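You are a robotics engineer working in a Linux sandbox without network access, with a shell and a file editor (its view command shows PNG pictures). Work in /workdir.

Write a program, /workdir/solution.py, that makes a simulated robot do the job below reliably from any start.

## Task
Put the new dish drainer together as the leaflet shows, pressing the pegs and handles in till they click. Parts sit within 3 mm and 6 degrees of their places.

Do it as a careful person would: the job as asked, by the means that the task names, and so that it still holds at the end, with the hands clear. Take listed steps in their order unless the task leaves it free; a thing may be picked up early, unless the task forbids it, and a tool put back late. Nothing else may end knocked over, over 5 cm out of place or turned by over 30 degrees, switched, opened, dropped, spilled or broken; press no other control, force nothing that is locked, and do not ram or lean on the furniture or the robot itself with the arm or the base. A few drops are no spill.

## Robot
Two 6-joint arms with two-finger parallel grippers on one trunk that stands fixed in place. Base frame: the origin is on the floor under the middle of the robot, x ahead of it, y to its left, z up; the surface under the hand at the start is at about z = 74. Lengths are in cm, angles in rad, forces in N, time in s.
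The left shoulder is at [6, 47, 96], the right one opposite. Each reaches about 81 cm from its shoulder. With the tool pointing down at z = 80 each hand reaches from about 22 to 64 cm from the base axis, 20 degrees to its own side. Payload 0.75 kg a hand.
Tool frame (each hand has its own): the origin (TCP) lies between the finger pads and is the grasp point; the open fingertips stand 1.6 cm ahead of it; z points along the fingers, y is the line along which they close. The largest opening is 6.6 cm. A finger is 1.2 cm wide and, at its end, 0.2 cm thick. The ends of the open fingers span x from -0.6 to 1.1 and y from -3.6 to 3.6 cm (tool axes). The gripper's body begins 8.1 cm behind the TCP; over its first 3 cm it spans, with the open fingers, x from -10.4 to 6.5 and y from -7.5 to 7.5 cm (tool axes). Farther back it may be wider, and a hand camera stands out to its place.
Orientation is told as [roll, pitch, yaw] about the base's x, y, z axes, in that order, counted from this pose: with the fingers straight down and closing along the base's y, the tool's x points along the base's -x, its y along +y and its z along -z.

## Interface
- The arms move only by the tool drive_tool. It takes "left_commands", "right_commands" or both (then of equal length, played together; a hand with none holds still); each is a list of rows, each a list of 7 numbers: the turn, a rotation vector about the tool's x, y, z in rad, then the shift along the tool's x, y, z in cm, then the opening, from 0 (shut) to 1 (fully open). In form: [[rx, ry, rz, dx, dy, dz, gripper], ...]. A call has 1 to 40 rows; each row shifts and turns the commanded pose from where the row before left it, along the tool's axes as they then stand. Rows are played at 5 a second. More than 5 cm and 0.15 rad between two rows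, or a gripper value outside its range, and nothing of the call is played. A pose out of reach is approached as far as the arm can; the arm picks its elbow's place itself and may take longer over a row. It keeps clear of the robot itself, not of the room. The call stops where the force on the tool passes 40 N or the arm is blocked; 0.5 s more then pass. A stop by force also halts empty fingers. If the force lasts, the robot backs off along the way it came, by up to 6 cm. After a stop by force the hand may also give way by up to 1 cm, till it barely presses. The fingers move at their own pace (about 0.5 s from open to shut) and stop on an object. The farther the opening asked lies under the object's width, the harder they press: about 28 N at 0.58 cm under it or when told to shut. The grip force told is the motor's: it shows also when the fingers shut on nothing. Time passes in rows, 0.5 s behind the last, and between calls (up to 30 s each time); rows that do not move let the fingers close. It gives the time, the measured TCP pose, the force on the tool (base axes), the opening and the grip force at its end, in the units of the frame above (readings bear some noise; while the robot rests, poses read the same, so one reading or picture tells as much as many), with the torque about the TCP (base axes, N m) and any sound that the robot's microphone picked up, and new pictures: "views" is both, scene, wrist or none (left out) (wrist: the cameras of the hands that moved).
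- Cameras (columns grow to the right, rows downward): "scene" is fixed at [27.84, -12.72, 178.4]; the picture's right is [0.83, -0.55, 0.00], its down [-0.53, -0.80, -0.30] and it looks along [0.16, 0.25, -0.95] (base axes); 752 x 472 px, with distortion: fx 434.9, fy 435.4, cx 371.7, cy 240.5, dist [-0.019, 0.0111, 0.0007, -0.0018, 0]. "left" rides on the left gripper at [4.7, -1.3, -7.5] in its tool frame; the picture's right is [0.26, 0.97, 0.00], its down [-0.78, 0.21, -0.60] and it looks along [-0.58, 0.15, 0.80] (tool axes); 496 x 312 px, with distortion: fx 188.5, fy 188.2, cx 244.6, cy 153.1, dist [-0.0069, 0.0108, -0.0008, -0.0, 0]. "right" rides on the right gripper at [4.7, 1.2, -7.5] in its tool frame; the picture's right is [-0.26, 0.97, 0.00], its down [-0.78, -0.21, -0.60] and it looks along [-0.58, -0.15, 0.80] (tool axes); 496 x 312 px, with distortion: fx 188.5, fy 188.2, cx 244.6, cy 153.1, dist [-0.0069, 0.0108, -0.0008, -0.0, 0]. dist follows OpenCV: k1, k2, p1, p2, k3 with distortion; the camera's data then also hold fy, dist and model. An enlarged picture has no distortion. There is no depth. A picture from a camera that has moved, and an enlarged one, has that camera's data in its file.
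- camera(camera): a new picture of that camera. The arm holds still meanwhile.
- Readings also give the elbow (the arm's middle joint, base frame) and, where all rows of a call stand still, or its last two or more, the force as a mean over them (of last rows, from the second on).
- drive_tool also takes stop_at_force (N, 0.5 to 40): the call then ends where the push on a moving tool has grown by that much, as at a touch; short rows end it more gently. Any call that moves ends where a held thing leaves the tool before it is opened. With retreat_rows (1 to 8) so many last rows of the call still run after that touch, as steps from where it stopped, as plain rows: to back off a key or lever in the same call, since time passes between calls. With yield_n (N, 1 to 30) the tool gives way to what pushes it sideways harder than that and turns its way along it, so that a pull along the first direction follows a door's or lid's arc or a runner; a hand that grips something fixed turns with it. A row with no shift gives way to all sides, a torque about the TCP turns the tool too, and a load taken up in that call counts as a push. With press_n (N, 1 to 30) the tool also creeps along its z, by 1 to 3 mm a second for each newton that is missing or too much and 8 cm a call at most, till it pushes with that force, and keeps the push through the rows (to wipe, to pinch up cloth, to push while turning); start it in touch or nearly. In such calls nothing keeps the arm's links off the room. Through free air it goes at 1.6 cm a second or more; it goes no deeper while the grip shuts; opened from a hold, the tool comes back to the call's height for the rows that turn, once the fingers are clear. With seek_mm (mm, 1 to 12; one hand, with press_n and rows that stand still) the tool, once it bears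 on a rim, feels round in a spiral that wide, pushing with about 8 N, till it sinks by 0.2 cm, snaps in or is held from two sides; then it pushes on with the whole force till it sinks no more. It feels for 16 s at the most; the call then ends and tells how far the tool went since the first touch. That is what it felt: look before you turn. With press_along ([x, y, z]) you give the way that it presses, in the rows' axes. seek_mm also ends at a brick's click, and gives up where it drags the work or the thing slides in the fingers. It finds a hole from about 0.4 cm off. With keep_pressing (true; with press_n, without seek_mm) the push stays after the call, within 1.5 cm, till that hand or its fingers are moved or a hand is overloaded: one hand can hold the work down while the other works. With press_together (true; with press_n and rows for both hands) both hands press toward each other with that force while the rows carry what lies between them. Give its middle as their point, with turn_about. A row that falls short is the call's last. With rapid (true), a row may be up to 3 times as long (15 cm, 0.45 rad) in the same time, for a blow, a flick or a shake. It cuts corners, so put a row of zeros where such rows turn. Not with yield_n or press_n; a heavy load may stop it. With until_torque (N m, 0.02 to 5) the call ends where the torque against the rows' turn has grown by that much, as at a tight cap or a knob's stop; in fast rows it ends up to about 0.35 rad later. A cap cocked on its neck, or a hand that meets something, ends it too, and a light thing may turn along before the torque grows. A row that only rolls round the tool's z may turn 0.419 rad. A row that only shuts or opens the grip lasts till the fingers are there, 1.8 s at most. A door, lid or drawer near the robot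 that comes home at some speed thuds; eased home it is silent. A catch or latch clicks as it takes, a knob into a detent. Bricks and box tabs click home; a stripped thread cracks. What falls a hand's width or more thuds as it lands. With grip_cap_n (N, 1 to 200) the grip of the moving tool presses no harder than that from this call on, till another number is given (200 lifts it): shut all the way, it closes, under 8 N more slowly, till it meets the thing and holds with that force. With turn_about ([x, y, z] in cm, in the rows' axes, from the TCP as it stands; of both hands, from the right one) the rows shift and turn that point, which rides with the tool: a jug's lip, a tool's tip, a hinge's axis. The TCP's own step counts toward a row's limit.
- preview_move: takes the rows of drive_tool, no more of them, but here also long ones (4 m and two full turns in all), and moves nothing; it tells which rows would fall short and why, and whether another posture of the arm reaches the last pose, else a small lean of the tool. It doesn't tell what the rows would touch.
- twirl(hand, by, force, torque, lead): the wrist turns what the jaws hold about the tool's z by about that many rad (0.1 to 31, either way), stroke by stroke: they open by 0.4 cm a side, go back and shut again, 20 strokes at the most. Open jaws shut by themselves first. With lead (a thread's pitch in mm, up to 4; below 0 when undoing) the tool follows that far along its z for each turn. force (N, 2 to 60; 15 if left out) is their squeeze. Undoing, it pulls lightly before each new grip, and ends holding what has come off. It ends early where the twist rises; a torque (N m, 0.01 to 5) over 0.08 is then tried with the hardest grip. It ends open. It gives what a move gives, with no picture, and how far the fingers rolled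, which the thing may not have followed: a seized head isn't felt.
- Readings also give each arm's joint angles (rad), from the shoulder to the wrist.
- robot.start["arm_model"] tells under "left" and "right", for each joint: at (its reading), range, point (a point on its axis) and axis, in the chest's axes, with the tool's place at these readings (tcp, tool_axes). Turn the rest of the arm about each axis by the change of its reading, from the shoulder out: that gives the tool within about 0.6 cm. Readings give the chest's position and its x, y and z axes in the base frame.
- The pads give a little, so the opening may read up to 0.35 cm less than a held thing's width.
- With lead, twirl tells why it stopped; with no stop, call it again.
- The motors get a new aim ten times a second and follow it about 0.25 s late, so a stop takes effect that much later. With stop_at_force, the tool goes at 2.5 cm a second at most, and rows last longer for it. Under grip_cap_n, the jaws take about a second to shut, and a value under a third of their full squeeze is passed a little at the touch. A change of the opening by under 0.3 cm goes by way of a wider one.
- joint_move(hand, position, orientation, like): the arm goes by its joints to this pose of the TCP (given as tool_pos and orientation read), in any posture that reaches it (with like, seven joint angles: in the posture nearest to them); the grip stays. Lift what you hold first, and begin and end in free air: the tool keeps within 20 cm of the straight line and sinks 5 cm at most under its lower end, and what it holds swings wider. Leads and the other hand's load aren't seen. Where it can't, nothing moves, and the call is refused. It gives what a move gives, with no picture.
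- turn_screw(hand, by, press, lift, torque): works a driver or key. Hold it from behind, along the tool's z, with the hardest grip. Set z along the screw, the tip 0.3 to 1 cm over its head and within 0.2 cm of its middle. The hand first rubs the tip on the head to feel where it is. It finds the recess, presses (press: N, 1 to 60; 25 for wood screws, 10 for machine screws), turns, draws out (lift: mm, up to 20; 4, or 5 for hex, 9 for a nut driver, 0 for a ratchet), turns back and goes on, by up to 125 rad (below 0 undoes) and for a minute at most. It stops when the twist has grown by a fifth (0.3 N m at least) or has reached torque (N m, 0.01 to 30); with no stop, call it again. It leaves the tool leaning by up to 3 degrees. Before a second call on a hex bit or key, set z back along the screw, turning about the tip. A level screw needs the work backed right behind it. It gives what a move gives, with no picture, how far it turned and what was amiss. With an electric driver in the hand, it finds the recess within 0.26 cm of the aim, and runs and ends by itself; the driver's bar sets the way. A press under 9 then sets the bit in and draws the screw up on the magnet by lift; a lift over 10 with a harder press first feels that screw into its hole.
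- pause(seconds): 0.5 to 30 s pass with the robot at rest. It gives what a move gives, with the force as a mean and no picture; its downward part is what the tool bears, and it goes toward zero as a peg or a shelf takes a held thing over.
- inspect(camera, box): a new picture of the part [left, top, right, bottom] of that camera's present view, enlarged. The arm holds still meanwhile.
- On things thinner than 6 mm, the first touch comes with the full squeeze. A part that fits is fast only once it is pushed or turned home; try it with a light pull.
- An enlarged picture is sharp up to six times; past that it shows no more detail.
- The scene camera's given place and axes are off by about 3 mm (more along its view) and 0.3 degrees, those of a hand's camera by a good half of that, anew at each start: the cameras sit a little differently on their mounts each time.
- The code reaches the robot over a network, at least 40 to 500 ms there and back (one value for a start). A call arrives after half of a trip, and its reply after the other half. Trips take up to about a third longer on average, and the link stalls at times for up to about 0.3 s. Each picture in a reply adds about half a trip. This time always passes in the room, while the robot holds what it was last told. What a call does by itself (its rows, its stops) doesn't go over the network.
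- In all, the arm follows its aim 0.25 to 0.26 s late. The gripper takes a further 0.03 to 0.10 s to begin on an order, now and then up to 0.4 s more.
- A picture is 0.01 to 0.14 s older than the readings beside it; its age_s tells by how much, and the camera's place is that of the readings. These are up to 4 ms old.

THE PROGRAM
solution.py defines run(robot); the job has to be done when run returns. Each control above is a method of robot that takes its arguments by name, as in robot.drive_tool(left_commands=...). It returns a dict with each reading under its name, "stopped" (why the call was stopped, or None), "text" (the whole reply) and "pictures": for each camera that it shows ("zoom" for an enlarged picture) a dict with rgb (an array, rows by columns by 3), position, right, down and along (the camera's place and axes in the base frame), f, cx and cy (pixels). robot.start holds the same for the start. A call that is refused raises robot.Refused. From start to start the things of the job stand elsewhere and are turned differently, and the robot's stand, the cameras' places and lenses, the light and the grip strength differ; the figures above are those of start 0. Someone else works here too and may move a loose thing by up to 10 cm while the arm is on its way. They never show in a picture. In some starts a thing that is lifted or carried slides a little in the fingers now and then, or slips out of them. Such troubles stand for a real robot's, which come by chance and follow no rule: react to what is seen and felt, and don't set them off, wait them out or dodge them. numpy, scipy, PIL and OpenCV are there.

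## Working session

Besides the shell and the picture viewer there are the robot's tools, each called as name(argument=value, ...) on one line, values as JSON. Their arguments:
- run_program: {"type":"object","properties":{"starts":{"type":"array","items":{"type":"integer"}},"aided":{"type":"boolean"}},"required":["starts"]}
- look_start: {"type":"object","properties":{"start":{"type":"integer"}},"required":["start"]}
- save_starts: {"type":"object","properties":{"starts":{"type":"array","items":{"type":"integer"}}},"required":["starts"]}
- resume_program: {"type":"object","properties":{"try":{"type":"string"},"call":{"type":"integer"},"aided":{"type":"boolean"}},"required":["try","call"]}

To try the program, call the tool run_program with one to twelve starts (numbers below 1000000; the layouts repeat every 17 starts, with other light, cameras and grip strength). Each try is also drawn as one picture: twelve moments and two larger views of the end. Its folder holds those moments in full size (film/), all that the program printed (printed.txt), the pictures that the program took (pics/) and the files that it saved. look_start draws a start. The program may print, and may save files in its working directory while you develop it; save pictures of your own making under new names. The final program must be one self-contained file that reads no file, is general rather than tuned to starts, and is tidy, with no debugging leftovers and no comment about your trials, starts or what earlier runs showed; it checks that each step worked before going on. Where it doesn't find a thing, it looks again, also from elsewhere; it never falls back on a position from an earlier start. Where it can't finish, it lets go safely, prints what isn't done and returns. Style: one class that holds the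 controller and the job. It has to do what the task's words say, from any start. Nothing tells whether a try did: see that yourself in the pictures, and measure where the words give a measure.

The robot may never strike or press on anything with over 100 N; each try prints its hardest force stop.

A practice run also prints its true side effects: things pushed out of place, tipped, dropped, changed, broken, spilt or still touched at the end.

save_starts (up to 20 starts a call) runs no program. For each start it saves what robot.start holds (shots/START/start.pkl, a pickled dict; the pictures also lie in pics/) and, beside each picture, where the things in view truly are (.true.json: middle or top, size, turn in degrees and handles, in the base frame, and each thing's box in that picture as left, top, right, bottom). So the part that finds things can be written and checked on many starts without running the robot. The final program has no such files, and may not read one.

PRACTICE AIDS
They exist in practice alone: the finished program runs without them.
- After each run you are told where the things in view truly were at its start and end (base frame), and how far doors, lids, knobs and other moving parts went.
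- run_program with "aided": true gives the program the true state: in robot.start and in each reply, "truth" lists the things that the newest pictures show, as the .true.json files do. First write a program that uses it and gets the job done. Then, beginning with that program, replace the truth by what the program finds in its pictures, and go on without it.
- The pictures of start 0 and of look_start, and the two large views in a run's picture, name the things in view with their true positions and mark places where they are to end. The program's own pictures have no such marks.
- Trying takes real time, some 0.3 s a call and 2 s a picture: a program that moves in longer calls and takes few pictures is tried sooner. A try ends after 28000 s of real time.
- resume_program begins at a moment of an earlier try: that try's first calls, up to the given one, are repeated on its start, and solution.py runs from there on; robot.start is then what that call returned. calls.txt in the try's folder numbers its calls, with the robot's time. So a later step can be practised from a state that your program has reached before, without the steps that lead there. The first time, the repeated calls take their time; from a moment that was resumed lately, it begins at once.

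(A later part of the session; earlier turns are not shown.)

```bash
cd /workdir; sed -n 278,456p dev/f_job.py
```

```text
        cups = list(cups)
        for T, score in sorted(found, key=lambda fit: -fit[1]):
            if cups and score > 0.35 and all(math.dist(T[:2, 3], P[:2, 3]) > 5 for kind, P in self.standing(*cups) if kind == "cup"):
                cup = cups.pop(int(np.argmin([0 if cup.at is None else math.dist(cup.at[:2, 3], T[:2, 3]) for cup in cups])))
                cup.at = fit_flat(self.scene_zoom(T[:3, 3] + 5 * UP, 10), "cup", [], T, others, 0.6, 0.2, 4)[0] if zoom else T
                self.note("survey cup", score, cup.at[:3, 3], math.degrees(yaw_of(cup.at)))
        return cups

    def locate_held(self, view, part):
        """Finds how the part lies in the fingers: about as it was gripped, unless the view plainly shows that it has slid."""
        frame = view.tool @ pose((0.25, 0, 0.7))
        swings = part.kind in ARCHES
        slides = grid(span(0.6, 0.15), [0], span(1.05, 0.175), span(0.06 * swings, 0.03), span(0.15 + 0.09 * swings, 0.03), [0])
        slides = (slides.reshape(-1, 3) @ frame[:3, :3].T).reshape(-1, 6)
        sunk = TABLE_Z + MOUTH_Z - (view.tool @ part.at)[2, 3] - 0.3
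        slid, slid_score = register(view, [(part.kind, view.tool @ part.at, sunk)], (), frame, [0.5, 0.15, 0.6, 0.06, 0.12, 0.02], slides, 3)
        kept, score = register(view, [(part.kind, view.tool @ part.gripped, sunk)], (), frame, [0.12, 0.12, 0.1, 0.03, 0.02, 0.02])
        slid, kept = inverse(view.tool) @ slid @ view.tool @ part.at, inverse(view.tool) @ kept @ view.tool @ part.gripped
        self.note("held", score, step_between(part.gripped, kept), slid_score, step_between(part.gripped, slid))
        if slid_score > max(0.35, score + (0.15 if part.kind == "peg" and not part.pressed else 0.05)):
            part.at = slid
        elif score > 0.3:
            part.at = kept

    def orient(self, hand, view, things, wide):
        """Finds how the hand truly stands from where its view shows these things; tells whether they were seen there."""
        for steps in [None][wide:] + [grid([0], [0], [0], span(0.14, 0.014), span(0.14, 0.014), span(0.12, 0.03))]:
            E, score = register(view, things, (), pose(view.T[:3, 3]), [1.5, 1.5, 1.0, 0.06, 0.06, 0.06], steps)
            if score > 0.55:
                break
        skew = step_between(view.read, inverse(E) @ view.tool).reshape(2, 3) @ flat(0, 0, 0, bearing(hand, view.read))[:3, :3]
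        self.note("hand", things[0][0], score, skew.ravel(), view=view)
        if score < (0.45 if wide and not self.troubles else 0.33) or np.linalg.norm(skew[0]) > 3.5 or np.linalg.norm(skew[1]) > 0.2:
            return False
        view.tool, view.T, self.arms[hand].skew = inverse(E) @ view.tool, inverse(E) @ view.T, skew.ravel()
        return True

    def sight(self, hand, things, wide=False):
        """A view of the hand's camera, by which the hand has been set right against these things."""
        view = self.wrist_view(hand)
        if not self.orient(hand, view, things, wide):
            raise RuntimeError(f"the {things[0][0]} is not where it was")
        return view

    # ------------------------------------------------------------ handling

    def check_grip(self, hand):
        """A part that has left the fingers is looked for where it came from."""
        part = self.held(hand)
        if self.state[hand + "_opening"] < GRIP[part.kind][1] / 2:
            part.host, part.at = part.home
            raise RuntimeError(f"the {part.kind} has slipped out of the fingers")

    def come_over(self, hand, T, things, opening, height):
        """Brings the open hand to this height over T by the sight of these things; gives the last view."""
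        self.rise(hand)
        self.arms[hand].opening = opening
        high = lifted(T, HOVER_Z - T[2, 3])
        self.travel(hand, high)
        self.sight(hand, things, wide=True)
        self.go(hand, high, lifted(T, height), pace=1.6, learn=0.5)
        return self.sight(hand, things)

    def gape(self, part, host):
        return GRIP[part.kind][3 if host == "base" else 2]

    def grasp(self, hand, part, G):
        """Shuts the hand on the part, with the tool at G in the part's frame."""
        kind, P, opening = part.kind, self.place_of(part), self.gape(part, part.host)
        clear = SHAPES[kind].balls[:, 2].max() - GRIP[kind][0] + 1.3
        view = self.come_over(hand, P @ G, self.group(part.host) if part.host else [(kind, P, 0.8)], opening, clear + 1.4)
        if part.host:
            E, score = register(view, [(kind, P, 1.15)], (), P, [0.1, 0.1, 0.02, 0.02, 0.02, 0.02])
            self.note("part", score, step_between(P, E @ P))
            if score < 0.3:
                raise RuntimeError(f"the {kind} is not where it should stand")
            P = E @ P
        self.settle(hand, lifted(P @ G, clear + 0.8), within=0.3)
        self.settle(hand, P @ G)
        at = inverse(self.tool(hand)) @ P
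        width = self.set_opening(hand, 0)
        self.note("grip", width, self.state[hand + "_grip_force"])
        if abs(width - GRIP[kind][1]) > 0.4:
            self.set_opening(hand, opening)
            raise RuntimeError(f"the fingers missed the {kind}")
        at[1, 3] -= carry(at, GRIP[kind][0] * UP)[1]
        if part.host != "base":
            part.home, part.rounds, self.clicked = (part.host, part.at), 0, False
        part.host, part.at, part.gripped, part.pressed = hand, at, at, False

    def aim(self, part, place, height, aside=(0, 0)):
        """The tool's pose that holds the part so high over the place, and so far aside in the place's axes."""
        return place @ pose((*aside, height)) @ inverse(part.at)

    def offset(self, part, place):
        """How the part lies off the place, in the place's axes."""
        return step_between(np.eye(4), inverse(place) @ self.place_of(part))

    def insert(self, hand, part, host, place):
        """Sets the held part into the dish's socket at this place, and presses it home."""
        if self.ease(hand, part, place):
            return
        self.travel(hand, self.aim(part, place, CARRY))
        self.sight(hand, self.group(host), wide=True)
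        self.go(hand, self.aim(part, place, CARRY), self.aim(part, place, 3.0), pace=1.5, learn=0.5)
        lead = np.zeros(2)
        for attempt in range(8 if FEELS[part.kind] == 1 else 4):
            middle = lead + 0.6 * np.array(SEARCH[max(0, attempt - 1)]) * (FEELS[part.kind] == 1)
            self.sight(hand, self.group(host))
            self.settle(hand, self.aim(part, place, 1.75, middle), part.at[:3, 3], 0.12)
            if FEELS[part.kind] == 1:
                self.sight(hand, self.group(host))
                if math.dist(self.offset(part, place)[:2], middle) > 0.14:
                    self.settle(hand, self.aim(part, place, 1.75, middle), part.at[:3, 3], 0.12)
            self.note("over", attempt, self.offset(part, place), self.truth(part, place))
            if self.feel_in(hand, part, host, place, middle):
                self.note("RESULT", part.kind, attempt)
                return
            pitch = self.offset(part, place)[4]
            if part.kind in ARCHES and abs(pitch) > 0.07:
                lead[0] += 0.12 * np.sign(pitch)
            self.relax(hand)
            self.go(hand, lifted(self.tool(hand), 2.8 - self.offset(part, place)[2]), pace=0.5)
        raise RuntimeError(f"the {part.kind} does not go in")

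    def feel_in(self, hand, part, host, place, middle):
        """Lowers the part and slides it over the socket's rim till it sinks in; tells whether it is home."""
        drift, level = np.zeros(2), None
        self.go(hand, self.aim(part, place, 0.8, middle), pace=0.3)
        self.note("down", self.offset(part, place), self.truth(part, place))
        for aside in middle + SEARCH[:FEELS[part.kind]]:
            for _ in range(3):
                sunk = self.bear(hand, 3, self.aim(part, place, 0, aside - drift))
                here = self.offset(part, place)
                self.note("touch", aside, here, self.truth(part, place))
                if sunk < 0.1 or here[2] < 0.7:
                    break
            if part.kind == "handle" and not self.clicked:
                self.sight(hand, self.group(host))
                here = self.offset(part, place)
                self.note("touching", here, self.truth(part, place))
                if abs(here[4]) > 0.1:
                    return False
            if level is None:
                level = math.inf if part.kind == "peg" else max(0.8, here[2] - 0.3)
            if self.clicked or here[2] < level:
                if self.press_home(hand, part, host, place, aside):
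                    return True
                here = self.offset(part, place)
                if abs(here[4]) > 0.07 or math.hypot(*here[:2]) > 0.9:
                    return False
                level = here[2] - 0.25
            drift = np.clip(drift + 0.5 * (here[:2] - aside), -0.3, 0.3)
        return False

    def press_home(self, hand, part, host, place, aside):
        """Presses the part down; tells whether it has clicked or, if it is one that doesn't, is seen to sit on the socket's floor."""
        clicks = part.kind in CLICKING and host == "base"
        height = self.offset(part, place)[2]
        if not clicks and height > 0.2:
            self.go(hand, self.aim(part, place, max(-0.1, height - 0.6), aside), pace=0.25)
        for force in (6, 9, 12, 15, 18) if clicks else (4, 6, 8):
            sunk = self.bear(hand, force, self.aim(part, place, 0, aside))
            here = self.offset(part, place)
            self.note("push", force, here, self.truth(part, place))
            if self.ease(hand, part, place):
                return True
            if math.hypot(*here[:2]) > 0.9 or (not clicks and here[2] < 0.25 and sunk < 0.15) or (force > 8 and here[2] > 0.9):
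                break
        self.relax(hand)
        part.pressed = True
        self.sight(hand, self.group(host))
        here = self.offset(part, place)
        self.note("seated", here, self.truth(part, place))
        return not clicks and here[2] < 0.4 and math.hypot(*here[:2]) < 0.6 and abs(here[4]) < 0.07

    def ease(self, hand, part, place):
        """Sets a part that has clicked upright under a light push; tells whether its catch holds."""
        for _ in range(2):
```

```bash
cd /workdir; cat dev/a_geom.py dev/b_model.py
```

```text
import math
import re
from types import SimpleNamespace

import cv2
import numpy as np
from scipy.sparse import csr_matrix
from scipy.sparse.csgraph import dijkstra
from scipy.spatial.transform import Rotation

# ---------------------------------------------------------------- rigid motions

UP = np.array([0.0, 0.0, 1.0])
TOOL_DOWN = np.diag([-1.0, 1.0, -1.0, 1.0])


def pose(place=(0, 0, 0), turn=(0, 0, 0)):
    """4 x 4 pose from a place and a rotation vector."""
    T = np.eye(4)
    T[:3, :3] = cv2.Rodrigues(np.asarray(turn, float))[0]
    T[:3, 3] = place
    return T


def flat(x, y, z, yaw=0.0):
    return pose((x, y, z), (0, 0, yaw))


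def inverse(T):
    out = np.eye(4)
    out[:3, :3] = T[:3, :3].T
    out[:3, 3] = -T[:3, :3].T @ T[:3, 3]
    return out


def carry(T, points):
    return np.asarray(points, float) @ T[:3, :3].T + T[:3, 3]


def turn_of(T):
    return Rotation.from_matrix(T[:3, :3]).as_rotvec()


def yaw_of(T):
    return math.atan2(T[1, 0], T[0, 0])


def tilt_of(T):
    return math.acos(min(1.0, max(-1.0, T[2, 2])))


def wrap(angle, period=2 * math.pi):
    return (angle + period / 2) % period - period / 2


def unit(v):
    return v / np.maximum(np.linalg.norm(v, axis=-1, keepdims=True), 1e-9)


def moved(T, step):
    """T, or each of an array of poses, shifted by step[:3] and turned about its own origin by step[3:], in the outer axes."""
    out = T.copy()
    out[..., :3, :3] = pose(turn=step[3:])[:3, :3] @ T[..., :3, :3]
    out[..., :3, 3] += step[:3]
    return out


def step_between(A, B):
    """The step with which moved() takes A to B."""
    return np.r_[B[:3, 3] - A[:3, 3], turn_of(B @ inverse(A))]


def lifted(T, height, aside=(0, 0)):
    out = T.copy()
    out[..., :3, 3] += [*aside, height]
    return out


# ---------------------------------------------------------------- shapes

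# An edge is sought in one of these picture channels.
LIGHT, RED, TEAL, GLOW, PALE, WARM = range(6)
# Shades of faces, darkest first; only their order counts.
WALL, TOP, FLOOR, BRIM = 1, 2, 3, 4


def ring(hx, hy, radius, spacing):
    """Points and outward normals round a rounded rectangle of these half sizes."""
    points, normals = [], []
    for k in range(4):
        along, out = (hx, hy) if k % 2 else (hy, hx)
        n = np.array([math.cos(k * math.pi / 2), math.sin(k * math.pi / 2)])
        t = np.array([-n[1], n[0]])
        half = along - radius
        if half > 0.05:
            count = max(2, round(2 * half / spacing))
            for s in (np.arange(count) + 0.5) / count * 2 - 1:
                points.append(out * n + s * half * t)
                normals.append(n)
        if radius > 0.05:
            count = max(4, round(radius * math.pi / 2 / spacing))
            for a in (np.arange(count) + 0.5) / count * math.pi / 2:
                m = math.cos(a) * n + math.sin(a) * t
                points.append((out - radius) * n + half * t + radius * m)
                normals.append(m)
    pad = np.zeros((len(points), 1))
    return np.hstack([points, pad]), np.hstack([normals, pad])


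def swept(size, profile, at=(0, 0), outline=None, crease=LIGHT, spacing=0.4):
    """Edge samples of a cross-section swept round a rounded rectangle.

    profile: corners (inset, height, shade of the face that follows), from the outside inward.
    The first and the last one only give the direction of the faces beside them.
    A row of the result: point, tangent, two face normals, the two ways off the edge along these
    faces, their shades, convex or not, channel of the outline (-1: by shade), channel of the crease.
    """
    rows = []
    for before, (inset, z, shade), after in zip(profile, profile[1:], profile[2:]):
        points, n = ring(size[0] - inset, size[1] - inset, max(size[2] - inset, 0), spacing)
        a = unit(np.array([inset - before[0], z - before[1]]))
        b = unit(np.array([after[0] - inset, after[1] - z]))
        tags = [before[2], shade, a[0] * b[1] < a[1] * b[0], -1 if outline is None else outline, crease]
        rows.append(np.hstack([points + [at[0], at[1], z], np.cross(UP, n),
                               a[1] * n + a[0] * UP, b[1] * n + b[0] * UP,
                               a[0] * n - a[1] * UP, b[1] * UP - b[0] * n, np.tile(tags, (len(n), 1))]))
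    return np.vstack(rows)


def rod(path, radius, channel, spacing=0.25):
    """Samples along a round rod: centre, tangent, radius, channel of its outline."""
    path = np.asarray(path, float)
    run = np.r_[0, np.cumsum(np.linalg.norm(np.diff(path, axis=0), axis=1))]
    marks = np.concatenate([np.linspace(a, b, max(1, round((b - a) / spacing)), endpoint=False) for a, b in zip(run, run[1:])] + [run[-1:]])
    centres = np.column_stack([np.interp(marks, run, path[:, k]) for k in range(3)])
    radii = np.interp(marks, run[[0, -1]], np.broadcast_to(radius, 2))
    return np.column_stack([centres, unit(np.gradient(centres, axis=0)), radii, np.full(len(marks), channel)])


def block(hx, hy, radius, low, high):
    """Corners of a convex upright block."""
    rim = ring(hx, hy, max(radius, 0.06), 50)[0]
    return np.vstack([rim + low * UP, rim + high * UP])


def walls(size, thick, high, at=(0, 0)):
    """The four walls round a rectangle as boxes (low corner, high corner)."""
    hx, hy = size[:2]
    spans = [(-hx, -hy, thick - hx, hy), (hx - thick, -hy, hx, hy), (-hx, -hy, hx, thick - hy), (-hx, hy - thick, hx, hy)]
    return [[x0 + at[0], y0 + at[1], 0, x1 + at[0], y1 + at[1], high] for x0, y0, x1, y1 in spans]


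def shape(edges, rods=(), blocks=(), boxes=()):
    """edges and rods show in pictures, blocks and boxes hide what lies behind them, balls are kept clear of."""
    edges, rods = np.vstack(edges), np.vstack([np.zeros((0, 8)), *rods])
    high = edges[edges[:, 2] > 5, :3][::3]
    balls = np.vstack([rods[::2, [0, 1, 2, 6]], np.column_stack([high, np.zeros(len(high))])])
    return SimpleNamespace(edges=edges, rods=rods, blocks=list(blocks), boxes=np.reshape(boxes, (-1, 6)), balls=balls)


def dish_shape(size, high, sockets):
    """A shallow dish with a rim, and with bevelled sockets (place, half sizes) on its floor."""
    rim = [(0, 0, TOP), (0, high, BRIM), (RIM, high, TOP), (RIM, FLOOR_Z, FLOOR)]
    profile = [(-1, FLOOR_Z, FLOOR), (0, FLOOR_Z, WALL), (0, MOUTH_Z, TOP), (0.21, MOUTH_Z, TOP),
               (0.38, MOUTH_Z - 0.17, WALL), (0.38, FLOOR_Z, FLOOR), (0.5, FLOOR_Z, FLOOR)]
    edges, boxes = [swept(size, rim, outline=LIGHT)], walls(size, RIM, high)
    for at, half in sockets:
        edges.append(swept(half, profile, at, spacing=0.2 if half[2] else 0.4))
        if not half[2]:
            boxes += walls(half, 0.38, MOUTH_Z - 0.17, at)
    return shape(edges, boxes=boxes)


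def arch(spread, shoulder, height, radius, bend, channel):
    """The bent rod of a hoop or a handle. It runs along x and stands on a bar, under whose middle the origin lies."""
    start, corner = np.array([spread, 0, BAR_Z]), np.array([shoulder, 0, height - radius])
    a, b = corner + bend * unit(start - corner), corner - [bend, 0, 0]
    half = [start] + [(1 - s) ** 2 * a + 2 * s * (1 - s) * corner + s * s * b for s in np.linspace(0, 1, 19)]
    return rod(half + [p * [-1, 1, 1] for p in half[::-1]], radius, channel)


def hoop_shape(height, bend, channel):
    bar = swept((5.2, 0.6, 0), [(0.4, 0, TOP), (0, 0, TOP), (0, BAR_Z, TOP), (0.4, BAR_Z, TOP)], outline=channel, spacing=0.25)
    return shape([bar], [arch(4.58, 2.8, height, 0.35, bend, channel)], [block(5.2, 0.6, 0, 0, BAR_Z)])


def handle_shape():
    """The hand sees a handle end-on, so the ends of its bar are sampled most densely."""
    profile = [(0.4, 0, WALL), (0, 0, WALL), (0, BAR_Z, TOP), (0.4, BAR_Z, TOP)]
    bar = np.vstack([swept((4.0, 0.63, 0), profile[k:k + 3], outline=channel, spacing=0.08) for k, channel in enumerate((WARM, LIGHT))])
    bar = bar[(np.abs(bar[:, 0]) > 3.1) | (np.arange(len(bar)) % 2 == 0)]
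    return shape([bar], [arch(3.3, 3.3, 6.38, 0.49, 1.42, PALE)], [block(4.0, 0.63, 0, 0, BAR_Z)])


def peg_shape():
    collar = swept((0.88,) * 3, [(0.4, 1.25, TOP), (0, 1.25, TOP), (0, 1.74, TOP), (0.2, 2.0, TOP)], outline=PALE, spacing=0.12)
    cap = swept((0.6,) * 3, [(0, 5, TOP), (0, 9.1, TOP), (0.08, 9.27, TOP), (0.25, 9.35, TOP), (0.55, 9.35, TOP)], outline=PALE, spacing=0.15)
    return shape([collar, cap], [rod([(0, 0, 2.2), (0, 0, 8.9)], (0.68, 0.6), PALE)],
                 [block(0.88, 0.88, 0.88, 1.25, 1.74), block(0.5, 0.5, 0.5, 0, 1.25)])


def cup_shape():
    profile = [(0.4, 0, WALL), (0.15, 0, WALL), (0, 0.15, WALL), (0, 9.47, TOP), (0.25, 9.47, WALL), (0.25, 5, WALL)]
    corners = [rod([(x, y, 0.3), (x, y, 9.3)], 0.6, RED) for x in (-2, 2) for y in (-2, 2)]
    return shape([swept((2.6, 2.6, 0.6), profile, outline=RED, crease=GLOW, spacing=0.25)], corners, [block(2.6, 2.6, 0.6, 0.1, 9.5)])


def fingers_shape():
    """The outline of the wide open fingers near their tips as the hand's camera sees it, in the tool's axes."""
    lines = [((1.32, 4.73, -1.0), (0.79, 3.59, 1.65), (1, 0.3, 0.5), 14), ((0.79, 3.3, 1.65), (-0.15, 3.3, 1.65), (0, 0, 1), 6),
             ((-0.15, 3.3, 1.65), (-1.83, 3.75, -3.0), (-1, 0, 0.3), 20)]
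    rows = []
    for *vectors, count in lines:
        for a, b, out in np.array([vectors, vectors]) * [[[1, 1, 1]], [[1, -1, 1]]]:
            rows += [np.r_[a + s * (b - a), unit(b - a), -UP, -UP, out, out, 1, 0, 0, -1, GLOW] for s in np.linspace(0.1, 0.9, count)]
    return shape([np.array(rows)])


TABLE_Z, FLOOR_Z, MOUTH_Z, BAR_Z, RIM = 74.0, 0.4, 1.6, 1.42, 0.27
QUARTER = math.pi / 2

# Where the parts go, in the leaflet's order: kind, place on the base (x toward the cups) and turn.
SEATS = ([("tall", -11.8 + 2.9 * k, 4.2, QUARTER) for k in range(3)] + [("low", -11.8 + 2.9 * k, 4.2, QUARTER) for k in range(3, 6)]
         + [("cup", 9.5, y, 0) for y in (0.2, 7.2)] + [("handle", x, 0, QUARTER) for x in (-15.2, 15.2)]
         + [("peg", x, -7.2, 0) for x in (-10.8, -3.6, 3.6, 10.8)])
SOCKET = dict(tall=(1.0, 5.6, 0), low=(1.0, 5.6, 0), cup=(3.01, 3.01, 0), handle=(1.0, 4.4, 0), peg=(0.95, 0.95, 0.95))

# Where the packing trays hold them.
HOLDERS = dict(hoop_tray=[("tall" if (x > 0) == (y != 0) else "low", x, y) for x in (-7, 7) for y in (-7, 0, 7)],
               peg_tray=[("handle", 6, y) for y in (-2, -8)] + [("peg", -10.5, y) for y in (-7.5, -2.5, 2.5, 7.5)])
HOLDER = dict(tall=(5.68, 1.06, 0), low=(5.68, 1.06, 0), handle=(4.47, 1.06, 0), peg=(0.94, 0.94, 0.94))

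SHAPES = dict(base=dish_shape((17, 11.5, 1.65), 2.22, [((x, y), SOCKET[kind]) for kind, x, y, _ in SEATS]),
              tall=hoop_shape(9.28, 1.05, RED), low=hoop_shape(6.5, 1.0, TEAL), handle=handle_shape(), peg=peg_shape(), cup=cup_shape(), fingers=fingers_shape(),
              **{tray: dish_shape((14.5, 11.5, 1.8), 1.3, [((x, y), HOLDER[kind]) for kind, x, y in held]) for tray, held in HOLDERS.items()})
```

```bash
cd /workdir; cat dev/c_vision.py dev/e_survey.py
```

```text
# ---------------------------------------------------------------- pictures


def make_view(picture):
    """An undistorted picture with its camera's pose and the channels in which edges are sought."""
    T = np.eye(4)
    T[:3, :3] = Rotation.from_matrix(np.column_stack([picture[k] for k in ("right", "down", "along")])).as_matrix()
    T[:3, 3] = picture["position"]
    rgb = picture["rgb"].astype(np.float32)
    r, g, b = cv2.split(rgb)
    channels = [np.log(0.4 * g + 0.6 * b + 30),
                1.5 * np.clip((r - g) / (r + g + 20), 0.1, 0.6),
                1.5 * np.clip((g - r) / (r + g + 20), 0.0, 0.5),
                np.log(r + 30),
                4 * np.log(b + 200) - 2 * np.log(r + 200),
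                2 * np.log(r + 30) - 1.2 * np.log(b + 30)]
    return SimpleNamespace(T=T, f=picture["f"], centre=np.array([picture["cx"], picture["cy"]]), rgb=rgb,
                           channels=channels, slopes={}, fits=[], hidden=np.zeros(r.shape, np.uint8), fingers=None)


def slopes(view, blur):
    """Gradients (channel, row, column, 2) of the view at this blur, scaled to the height of a step."""
    if blur not in view.slopes:
        soft = [cv2.GaussianBlur(c, (0, 0), blur) for c in view.channels]
        gain = 2.5 * math.hypot(blur, 0.9) / 8
        view.slopes[blur] = np.stack([np.dstack([cv2.Sobel(c, -1, 1, 0), cv2.Sobel(c, -1, 0, 1)]) for c in soft]) * gain
    return view.slopes[blur]


def project(view, points):
    """Pixels and depths of points."""
    q = (np.asarray(points, float) - view.T[:3, 3]) @ view.T[:3, :3]
    depth = np.maximum(q[..., 2], 0.5)
    return view.centre + view.f * q[..., :2] / depth[..., None], depth


def lookup(image, pixels, outside=0):
    """The image's values at the nearest pixels."""
    x, y = np.rint(np.clip(pixels, -1, 9999)).astype(int).T
    inside = (x >= 0) & (y >= 0) & (x < image.shape[1]) & (y < image.shape[0])
    return np.where(inside, image[np.where(inside, y, 0), np.where(inside, x, 0)], outside).T


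def paint_hull(mask, pixels):
    corners = np.rint(np.clip(pixels, -8000, 8000) * 8).astype(np.int32)
    cv2.fillConvexPoly(mask, cv2.convexHull(corners), 1, shift=3)


def silhouette(view, kind, T, whole=True):
    """The pixels that the thing covers, or its rods alone."""
    mask = np.zeros_like(view.hidden)
    form = SHAPES[kind]
    for corners in form.blocks * whole:
        pixels, depth = project(view, carry(T, corners))
        if depth.min() > 1:
            paint_hull(mask, pixels)
    if len(form.rods):
        centres = carry(T, form.rods[:, :3])
        across = unit(np.cross(centres - view.T[:3, 3], view.T[:3, 1]))
        other = unit(np.cross(across, centres - view.T[:3, 3]))
        angles = np.arange(12)[:, None, None] * math.pi / 6
        pixels, depth = project(view, centres + form.rods[:, 6:7] * (np.cos(angles) * across + np.sin(angles) * other))
        for k in np.flatnonzero(depth.min(axis=0) > 1):
            paint_hull(mask, pixels[:, k])
    return mask


def grown(mask, pixels):
    size = 2 * max(1, round(pixels)) + 1
    return cv2.dilate(mask, np.ones((size, size), np.uint8))


def edges_of(view, kind, T, hidden=None, above=-1.0):
    """The edges that a thing at T shows in the view: point, tangent, way to the brighter side (own axes), channel."""
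    form = SHAPES[kind]
    eye = carry(inverse(T), view.T[:3, 3])
    e = form.edges
    sight = unit(eye - e[:, :3])
    first, second = (e[:, 6:9] * sight).sum(1) > 0.06, (e[:, 9:12] * sight).sum(1) > 0.06
    both, outline = first & second, (first != second) & (e[:, 20] > 0)
    contrast = np.where(both, e[:, 18] - e[:, 19], np.where(e[:, 21] >= 0, 1, np.where(first, e[:, 18], e[:, 19]) - FLOOR))
    side = np.where(first[:, None], e[:, 12:15], e[:, 15:18]) * np.sign(contrast)[:, None]
    channel = np.where(both, e[:, 22], np.maximum(e[:, 21], LIGHT))
    rows = [np.column_stack([e[:, :6], side, channel, outline])[(both | outline) & (contrast != 0)]]
    r = form.rods
    sight = unit(eye - r[:, :3])
    across = np.cross(r[:, 3:6], sight)
    slant = np.linalg.norm(across, axis=1)
    sides = [(r[slant > 0.12], sign * unit(across[slant > 0.12])) for sign in (-1, 1)]
    for k in np.flatnonzero((slant[1:-1] < np.minimum(slant[:-2], slant[2:]) - 1e-4) & (slant[1:-1] < 0.14)) + 1:
        sides.append((r[[k] * 24], unit(np.cross(ring(1, 1, 1, 0.26)[1], sight[k]))))
    for centres, out in sides:
        along = unit(np.cross(out, eye - centres[:, :3]))
        rows.append(np.column_stack([centres[:, :3] + centres[:, 6:7] * out, along, -out, centres[:, 7], np.ones(len(out))]))
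    rows = np.vstack(rows)
    pixels, normals, depth = edge_pixels(view, rows, T)
    covered = view.hidden if hidden is None else view.hidden | hidden
    keep = (lookup(covered, pixels + 3 * normals, 1) == 0) & (lookup(covered, pixels - 3 * normals, 1) == 0)
    keep &= (depth > 2) & (rows[:, 2] > above)
    if form.blocks:
        keep &= (rows[:, 10] == 0) | (lookup(silhouette(view, kind, T, kind != "handle"), pixels - 2.5 * normals) == 0)
    rows = rows[keep]
    if view.fingers:
        mount, opening = view.fingers
        rays = mount[:3, 3] + np.linspace(0.25, 0.97, 30)[:, None, None] * (carry(mount @ inverse(view.T) @ T, rows[:, :3]) - mount[:3, 3])
        rows = rows[hand_gaps(rays, opening + 0.24 * (1.6 - rays[..., 2]))[:2].min(axis=(0, 1)) > 0]
    if len(form.boxes):
        ray = eye - rows[:, None, :3]
        ray[np.abs(ray) < 1e-6] = 1e-6
        a, b = (form.boxes[:, :3] + 0.04 - rows[:, None, :3]) / ray, (form.boxes[:, 3:] - 0.04 - rows[:, None, :3]) / ray
        enter, leave = np.minimum(a, b).max(2), np.maximum(a, b).min(2)
        rows = rows[~((enter < leave) & (enter > 0)).any(1)]
    return rows


def edge_pixels(view, rows, T):
    """Pixels of the edges, their normals in the picture (toward the brighter side) and their depths."""
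    points = carry(T, rows[:, :3])
    pixels, depth = project(view, points)
    along = project(view, points + 0.02 * rows[:, 3:6] @ T[:3, :3].T)[0] - pixels
    side = project(view, points + 0.02 * rows[:, 6:9] @ T[:3, :3].T)[0] - pixels
    normals = unit(along[:, ::-1] * [1, -1])
    return pixels, normals * np.where((normals * side).sum(1) < 0, -1, 1)[:, None], depth


def match_edges(view, rows, T, reach):
    """For each edge: its pixel, its normal, the way along that to the best edge in the picture, and that one's weight."""
    pixels, normals, _ = edge_pixels(view, rows, T)
    blur = 2.0 if reach > 7 else 1.0
    ways = np.arange(-math.ceil(reach) - 1, math.ceil(reach) + 2)
    probes = (pixels[:, None] + ways[None, :, None] * normals[:, None]).astype(np.float32)
    found = np.zeros(probes.shape, np.float32)
    for channel in np.unique(rows[:, 9]).astype(int):
        mine = rows[:, 9] == channel
        found[mine] = cv2.remap(slopes(view, blur)[channel], probes[mine], None, cv2.INTER_LINEAR)
    rise = (found * normals[:, None]).sum(2)
    rise = np.where(rows[:, 9:10] == PALE, np.abs(rise), rise)
    straight = rise > 0.88 * np.linalg.norm(found, axis=2)
    left, mid, right = rise[:, :-2], rise[:, 1:-1], rise[:, 2:]
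    worth = np.clip((mid - 0.03) / 0.12, 0, 1) * straight[:, 1:-1] * (mid >= left) * (mid > right)
    best = np.argmax(worth * np.sqrt(np.clip(mid, 0, 0.6)) * np.exp(-(ways[1:-1] / reach) ** 2), axis=1)
    k = np.arange(len(rows)), best
    fine = 0.5 * (left[k] - right[k]) / np.minimum(left[k] - 2 * mid[k] + right[k], -1e-6)
    return pixels, normals, ways[1:-1][best] + np.clip(fine, -0.5, 0.5), worth[k]


def edge_rates(view, rows, T, normals, pivot):
    """How far each edge moves along its normal for a shift, and a turn about the pivot (outer axes)."""
    points = carry(T, rows[:, :3])
    pixels, depth = project(view, points)
    slant = ((pixels - view.centre) * normals).sum(1) / view.f
    rate = np.column_stack([normals, -slant]) @ view.T[:3, :3].T * (view.f / depth)[:, None]
    return np.hstack([rate, np.cross(points - pivot, rate)])


def refine(view, rows, T, prior, spread, reaches):
    """Moves T till its edges lie on the picture's. prior: the expected pose's frame (T's own at that pose, pivot) and spread."""
    expected, frame = prior
    axes = np.kron(np.eye(2), frame[:3, :3])
    stiffness = axes @ np.diag(1 / np.square(spread)) @ axes.T
    offset = inverse(expected) @ frame
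    for reach in reaches:
        _, normals, way, weight = match_edges(view, rows, T, reach)
        here = T @ offset
        rates, gone = edge_rates(view, rows, T, normals, here[:3, 3]), step_between(frame, here)
        step, scale = np.zeros(6), max(0.7, reach / 4)
        for soft in (2.0, 1.4, 1.0, 1.0):
            w = weight / (1 + ((way - rates @ step) / (soft * scale)) ** 2) ** 2 / (2.5 * scale) ** 2
            step = np.linalg.solve(rates.T * w @ rates + stiffness, rates.T * w @ way - stiffness @ gone)
        T = moved(here, step) @ inverse(offset)
    return T


def agreement(view, rows, T):
    """The share of the edges that the picture shows in their places."""
    if len(rows) < 12:
        return 0.0
    _, _, way, weight = match_edges(view, rows, T, 2.5)
    return float(np.mean(np.sqrt(weight) * np.exp(-(way / 1.5) ** 2)))


def hide_fingers(view, tool, opening):
    """Marks the pixels of a hand's view that its own fingers cover."""
    wedge = [(x, y, z) for z, xs, ys in ((1.65, (-0.4, 0.9), (0, 0.3)), (-4.4, (-2.6, 2.7), (0, 2.2))) for x in xs for y in ys]
    root = [(x, y, z) for z, xs in ((-4.0, (-3.0, 2.5)), (-5.0, (-3.0, 2.9)), (-6.6, (-3.0, 2.3))) for x in xs for y in (0, 4.4)]
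    for side in (-1, 1):
        for corners in (wedge, root):
            paint_hull(view.hidden, project(view, carry(tool, (np.array(corners) + [0, opening / 2, 0]) * [1, side, 1]))[0])
    view.hidden = grown(view.hidden, 2)


def grid(*axes):
    return np.stack(np.meshgrid(*axes, indexing="ij"), -1).reshape(-1, len(axes))


def span(reach, step):
    count = math.floor(reach / step + 0.5)
    return np.arange(-count, count + 1) * step


def likely_steps(view, rows, T, pivot, steps, slack, count):
    """Those few of the steps (shift, turn about the pivot) that best lay the edges within slack pixels of the picture's."""
    rows = rows[np.random.default_rng(0).permutation(len(rows))[:260]]
    _, normals, _ = edge_pixels(view, rows, T)
    sectors = np.rint(np.arctan2(normals[:, 1], normals[:, 0]) * 8 / math.pi).astype(int) % 16
    kinds, index = np.unique(rows[:, 9].astype(int) * 16 + sectors, return_inverse=True)
    maps = []
    for kind in kinds:
        slope = slopes(view, 1.3)[kind // 16]
        rise = slope @ np.float32([math.cos(kind * math.pi / 8), math.sin(kind * math.pi / 8)])
        rise = np.abs(rise) if kind // 16 == PALE else rise
        fit = np.clip((rise - 0.04) / 0.2, 0, 1) * (rise > 0.92 * cv2.magnitude(slope[..., 0].copy(), slope[..., 1].copy()))
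        fit = cv2.GaussianBlur(cv2.dilate(fit, np.ones((2 * slack - 1,) * 2, np.uint8)), (0, 0), slack / 2)
        fit -= 0.7 * cv2.blur(fit, (10 * slack + 1,) * 2)
        maps.append(cv2.copyMakeBorder(np.where(view.hidden > 0, np.float32(0), fit), 1, 1, 1, 1, cv2.BORDER_CONSTANT, value=0))
    maps, arms, scores = np.array(maps), (carry(T, rows[:, :3]) - pivot).astype(np.float32), []
    for chunk in np.array_split(steps, len(steps) // 1500 + 1):
        turns = (view.T[:3, :3].T @ Rotation.from_rotvec(chunk[:, 3:]).as_matrix()).astype(np.float32)
        q = turns @ arms.T + ((pivot + chunk[:, :3] - view.T[:3, 3]) @ view.T[:3, :3]).astype(np.float32)[:, :, None]
        scale = view.f / np.maximum(q[:, 2], 0.5)
        x = np.clip(q[:, 0] * scale + view.centre[0] + 1.5, 0, maps.shape[2] - 1).astype(np.int32)
        y = np.clip(q[:, 1] * scale + view.centre[1] + 1.5, 0, maps.shape[1] - 1).astype(np.int32)
        scores.append(maps[index, y, x].mean(1))
    scores, best = np.concatenate(scores), []
    middle = arms[:: max(1, len(arms) // 6)]
    places = steps[:, None, :3] + np.cross(steps[:, None, 3:], middle)
    apart = 4 * slack * np.linalg.norm(middle.mean(0) + pivot - view.T[:3, 3]) / view.f
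    for _ in range(count):
        k = int(np.argmax(scores))
        best.append(steps[k])
        scores[np.linalg.norm(places - places[k], axis=2).max(1) < apart] = -9
    return best


def about(pivot, step):
    """The motion that turns about the pivot and shifts, as a pose."""
    return pose(pivot + step[:3], step[3:]) @ pose(-pivot)


def scene_edges(view, things, others=()):
    """The edges of several things (kind, pose, height above which it shows) in the base frame, as far as nothing hides them."""
    eye, rows = view.T[:3, 3], []
    covers = [(np.linalg.norm(T[:3, 3] - eye), silhouette(view, kind, T)) for kind, T, _ in [*things, *others]]
    for k, (kind, T, above) in enumerate(things):
        hidden = np.zeros_like(view.hidden)
        for j, (far, cover) in enumerate(covers):
            if j != k and (far < covers[k][0] or not SHAPES[kind].blocks):
                hidden |= cover
        mine = edges_of(view, kind, T, hidden, above)
        mine[:, :9] = (mine[:, :9].reshape(-1, 3) @ T[:3, :3].T).reshape(-1, 9)
        mine[:, :3] += T[:3, 3]
        rows.append(mine)
    return np.vstack(rows)


def register(view, things, others, frame, spread, steps=None, slack=4):
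    """The motion that lays the things on the view, and how well. It is a small one in the frame, or near one of the steps."""
    still, pivot = np.eye(4), frame[:3, 3]
    rows = scene_edges(view, things, others)
    if len(rows) < 12:
        return still, 0.0
    tries = [still]
    if steps is not None:
        tries += [about(pivot, step) for step in likely_steps(view, rows, still, pivot, steps, slack, 4)]
    tries = [refine(view, rows, E, (still, frame), spread, (10, 7, 5, 3)) for E in tries]
    E = max(tries, key=lambda E: agreement(view, rows, E))
    camera, view.T = view.T, inverse(E) @ view.T
    rows = scene_edges(view, things, others)
    view.T = camera
    E = refine(view, rows, E, (still, frame), spread, (4, 3, 2, 2))
    view.fits.append((rows, E))
    return E, agreement(view, rows, E)


# ---------------------------------------------------------------- the table from above

CELL = 0.5
MAP_X, MAP_Y = np.arange(12, 88, CELL), np.arange(-66, 70, CELL)
PLANAR = [1.5, 1.5, 0.02, 0.001, 0.001, 0.1]


def from_above(view, image, height):
    """An image of the view, laid out on the map's cells at this height over the table."""
    pixels = project(view, grid(MAP_X, MAP_Y, [TABLE_Z + height]))[0].reshape(len(MAP_X), -1, 2)
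    return cv2.remap(image.astype(np.float32), pixels.astype(np.float32), None, cv2.INTER_LINEAR)


def colours(view):
    """Masks of the view's wood, greys, tray colour, red and teal. The wood's own colour sets the white balance."""
    r, g, b = cv2.split(np.log(cv2.GaussianBlur(view.rgb, (0, 0), 0.7) + 8))
    warm, yellow = r - g, g - b
    brown = (warm > 0.2) & (warm < 0.6) & (yellow > 0.1)
    warm, yellow = warm - np.median(warm[brown]) + 0.35, yellow - np.median(yellow[brown]) + 0.25
    light = np.exp(g - np.median(g[brown]))
    red, teal = (warm > 0.7) | ((warm > 0.14) & (yellow < 0.1) & (light < 0.65)), warm < -0.3
    return SimpleNamespace(wood=(warm > 0.24) & ~red & (yellow > 0.1), grey=(np.abs(warm) < 0.14) & (np.abs(yellow) < 0.13),
                           tray=(warm < 0.23) & ~teal & (yellow > 0.17), red=red, teal=teal, light=light)


def table_edge(view, masks):
    """How far ahead the table begins."""
    middle = np.abs(MAP_Y) < 55
    wood = from_above(view, masks.wood * masks.light, 0)[:, middle].mean(1)
    rise = wood[3:] - wood[:-3]
    return float(MAP_X[np.argmax(rise[: len(rise) * 2 // 5])] + 1.5 * CELL)


def peaks(scores, count, apart):
    """The best few cells (x, y, layer) of scores (layer, x, y) that lie apart from each other."""
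    layers, best, found = scores.argmax(0), scores.max(0), []
    for _ in range(count):
        i, j = np.unravel_index(np.argmax(best), best.shape)
        found.append((MAP_X[i], MAP_Y[j], layers[i, j]))
        best[np.hypot(MAP_X[:, None] - MAP_X[i], MAP_Y - MAP_Y[j]) < apart] = -9
    return found


def dish_guesses(view, masks, kind):
    """Poses at which a patch of the dish's colour and size lies, either way round."""
    own = masks.grey if kind == "base" else masks.tray
    patch = from_above(view, np.where(view.hidden, 0.4, own + 0.5 * (masks.red | masks.teal)), 1.0) * (MAP_X[:, None] > BODY_ENDS[0])
    half = SHAPES[kind].edges[:, :2].max(0)
    cells, yaws, scores = grid(span(23, CELL), span(23, CELL), [0]), np.radians(np.arange(0, 180, 4)), []
    for yaw in yaws:
        out = (np.abs(carry(flat(0, 0, 0, -yaw), cells)[:, :2]) - half).max(1).reshape(int(math.sqrt(len(cells))), -1)
        inside, border, around = out < 0, (out < 0) & (out > -2), (out > 0) & (out < 2)
        kernel = 0.5 * inside / inside.sum() + 0.5 * border / border.sum() - 0.7 * around / around.sum()
        scores.append(cv2.filter2D(patch, -1, kernel.astype(np.float32)))
    return [flat(x, y, TABLE_Z, yaws[k] + flip) for x, y, k in peaks(np.array(scores), 3, 12) for flip in (0, math.pi)]


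def cup_guesses(view, masks):
    """Places at which something red of a cup's size stands."""
    layers = [cv2.blur(from_above(view, masks.red, height), (9, 9)) for height in (1.0, 3.5, 6.0, 8.8)]
    beyond = np.minimum(*[cv2.blur(from_above(view, masks.red, height), (9, 9)) for height in (-5.0, 14.5)])
    scores = 0.5 * np.mean(layers, axis=0) + 0.5 * np.min(layers, axis=0) - 0.1 * beyond
    return [(x, y) for x, y, _ in peaks(scores[None], 6, 5.5) if scores[MAP_X == x, MAP_Y == y] > 0.45]


def fit_flat(view, host, contents, T, others=(), shift=1.5, turn=0.07, slack=2):
    """Lays a thing that stands on the table, with what it holds, on a view of the scene camera."""
    things = [(host, T, -1)] + [(kind, T @ at, 1.15) for kind, at in contents]
    steps = grid(span(shift, 0.3), span(shift, 0.3), [0], [0], [0], span(turn, 0.025 if contents or host != "cup" else 0.1))
    E, score = register(view, things, others, T, PLANAR, steps, slack)
    T = E @ T
    shown = 1 - lookup(view.hidden, project(view, carry(T, SHAPES[host].edges[:, :3]))[0], 1).mean()
    return flat(*T[:3, 3], yaw_of(T)), score * min(1, shown / 0.4)


def find_dish(view, masks, name, contents, last):
    """The pose of the base or of a tray, sought first where it last stood, and how well it fits."""
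    fits = [fit_flat(view, name, contents, T) for T in last]
    if not fits or fits[0][1] < 0.5:
        for T in dish_guesses(view, masks, name):
            fits.append(fit_flat(view, name, contents, T))
            if fits[-1][1] > 0.5:
                break
    return max(fits, key=lambda fit: fit[1])


def distances(cells):
    """How far each cell of the map lies from these cells; inside them it is negative."""
    cells = cv2.morphologyEx(cells.astype(np.uint8), cv2.MORPH_OPEN, np.ones((4, 4), np.uint8))
    return CELL * (cv2.distanceTransform(1 - cells, cv2.DIST_L2, 5) - cv2.distanceTransform(cells, cv2.DIST_L2, 5))


def ground(view, masks, things, edge):
    """Two maps: how far each cell lies from anything but these things (kind, pose), and how far bare table is seen round it.

    Greys near the table's edge are the floor's or the robot's. What is not seen counts as free only in the table's front part.
    """
    known = np.zeros_like(view.hidden)
    for kind, T in things:
        paint_hull(known, project(view, carry(T, np.vstack([SHAPES[kind].edges[:, :3], SHAPES[kind].rods[:, :3]])))[0])
    strange = from_above(view, ~masks.wood & (grown(known, 4) == 0) & (masks.light > 0.3), 0) > 0.5
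    unseen = [from_above(view, view.hidden == 0, height) < 0.5 for height in (0, 9.5)]
    floor = (grown((from_above(view, masks.grey, 0) > 0.5).astype(np.uint8), 2) > 0) & (MAP_X[:, None] < edge + 25)
    ahead = MAP_X[:, None] - edge
    return distances(np.where(unseen[0], ahead > 42, strange & ~floor & (ahead > 2))), distances(strange | unseen[0] | unseen[1] | (ahead < 0))
```

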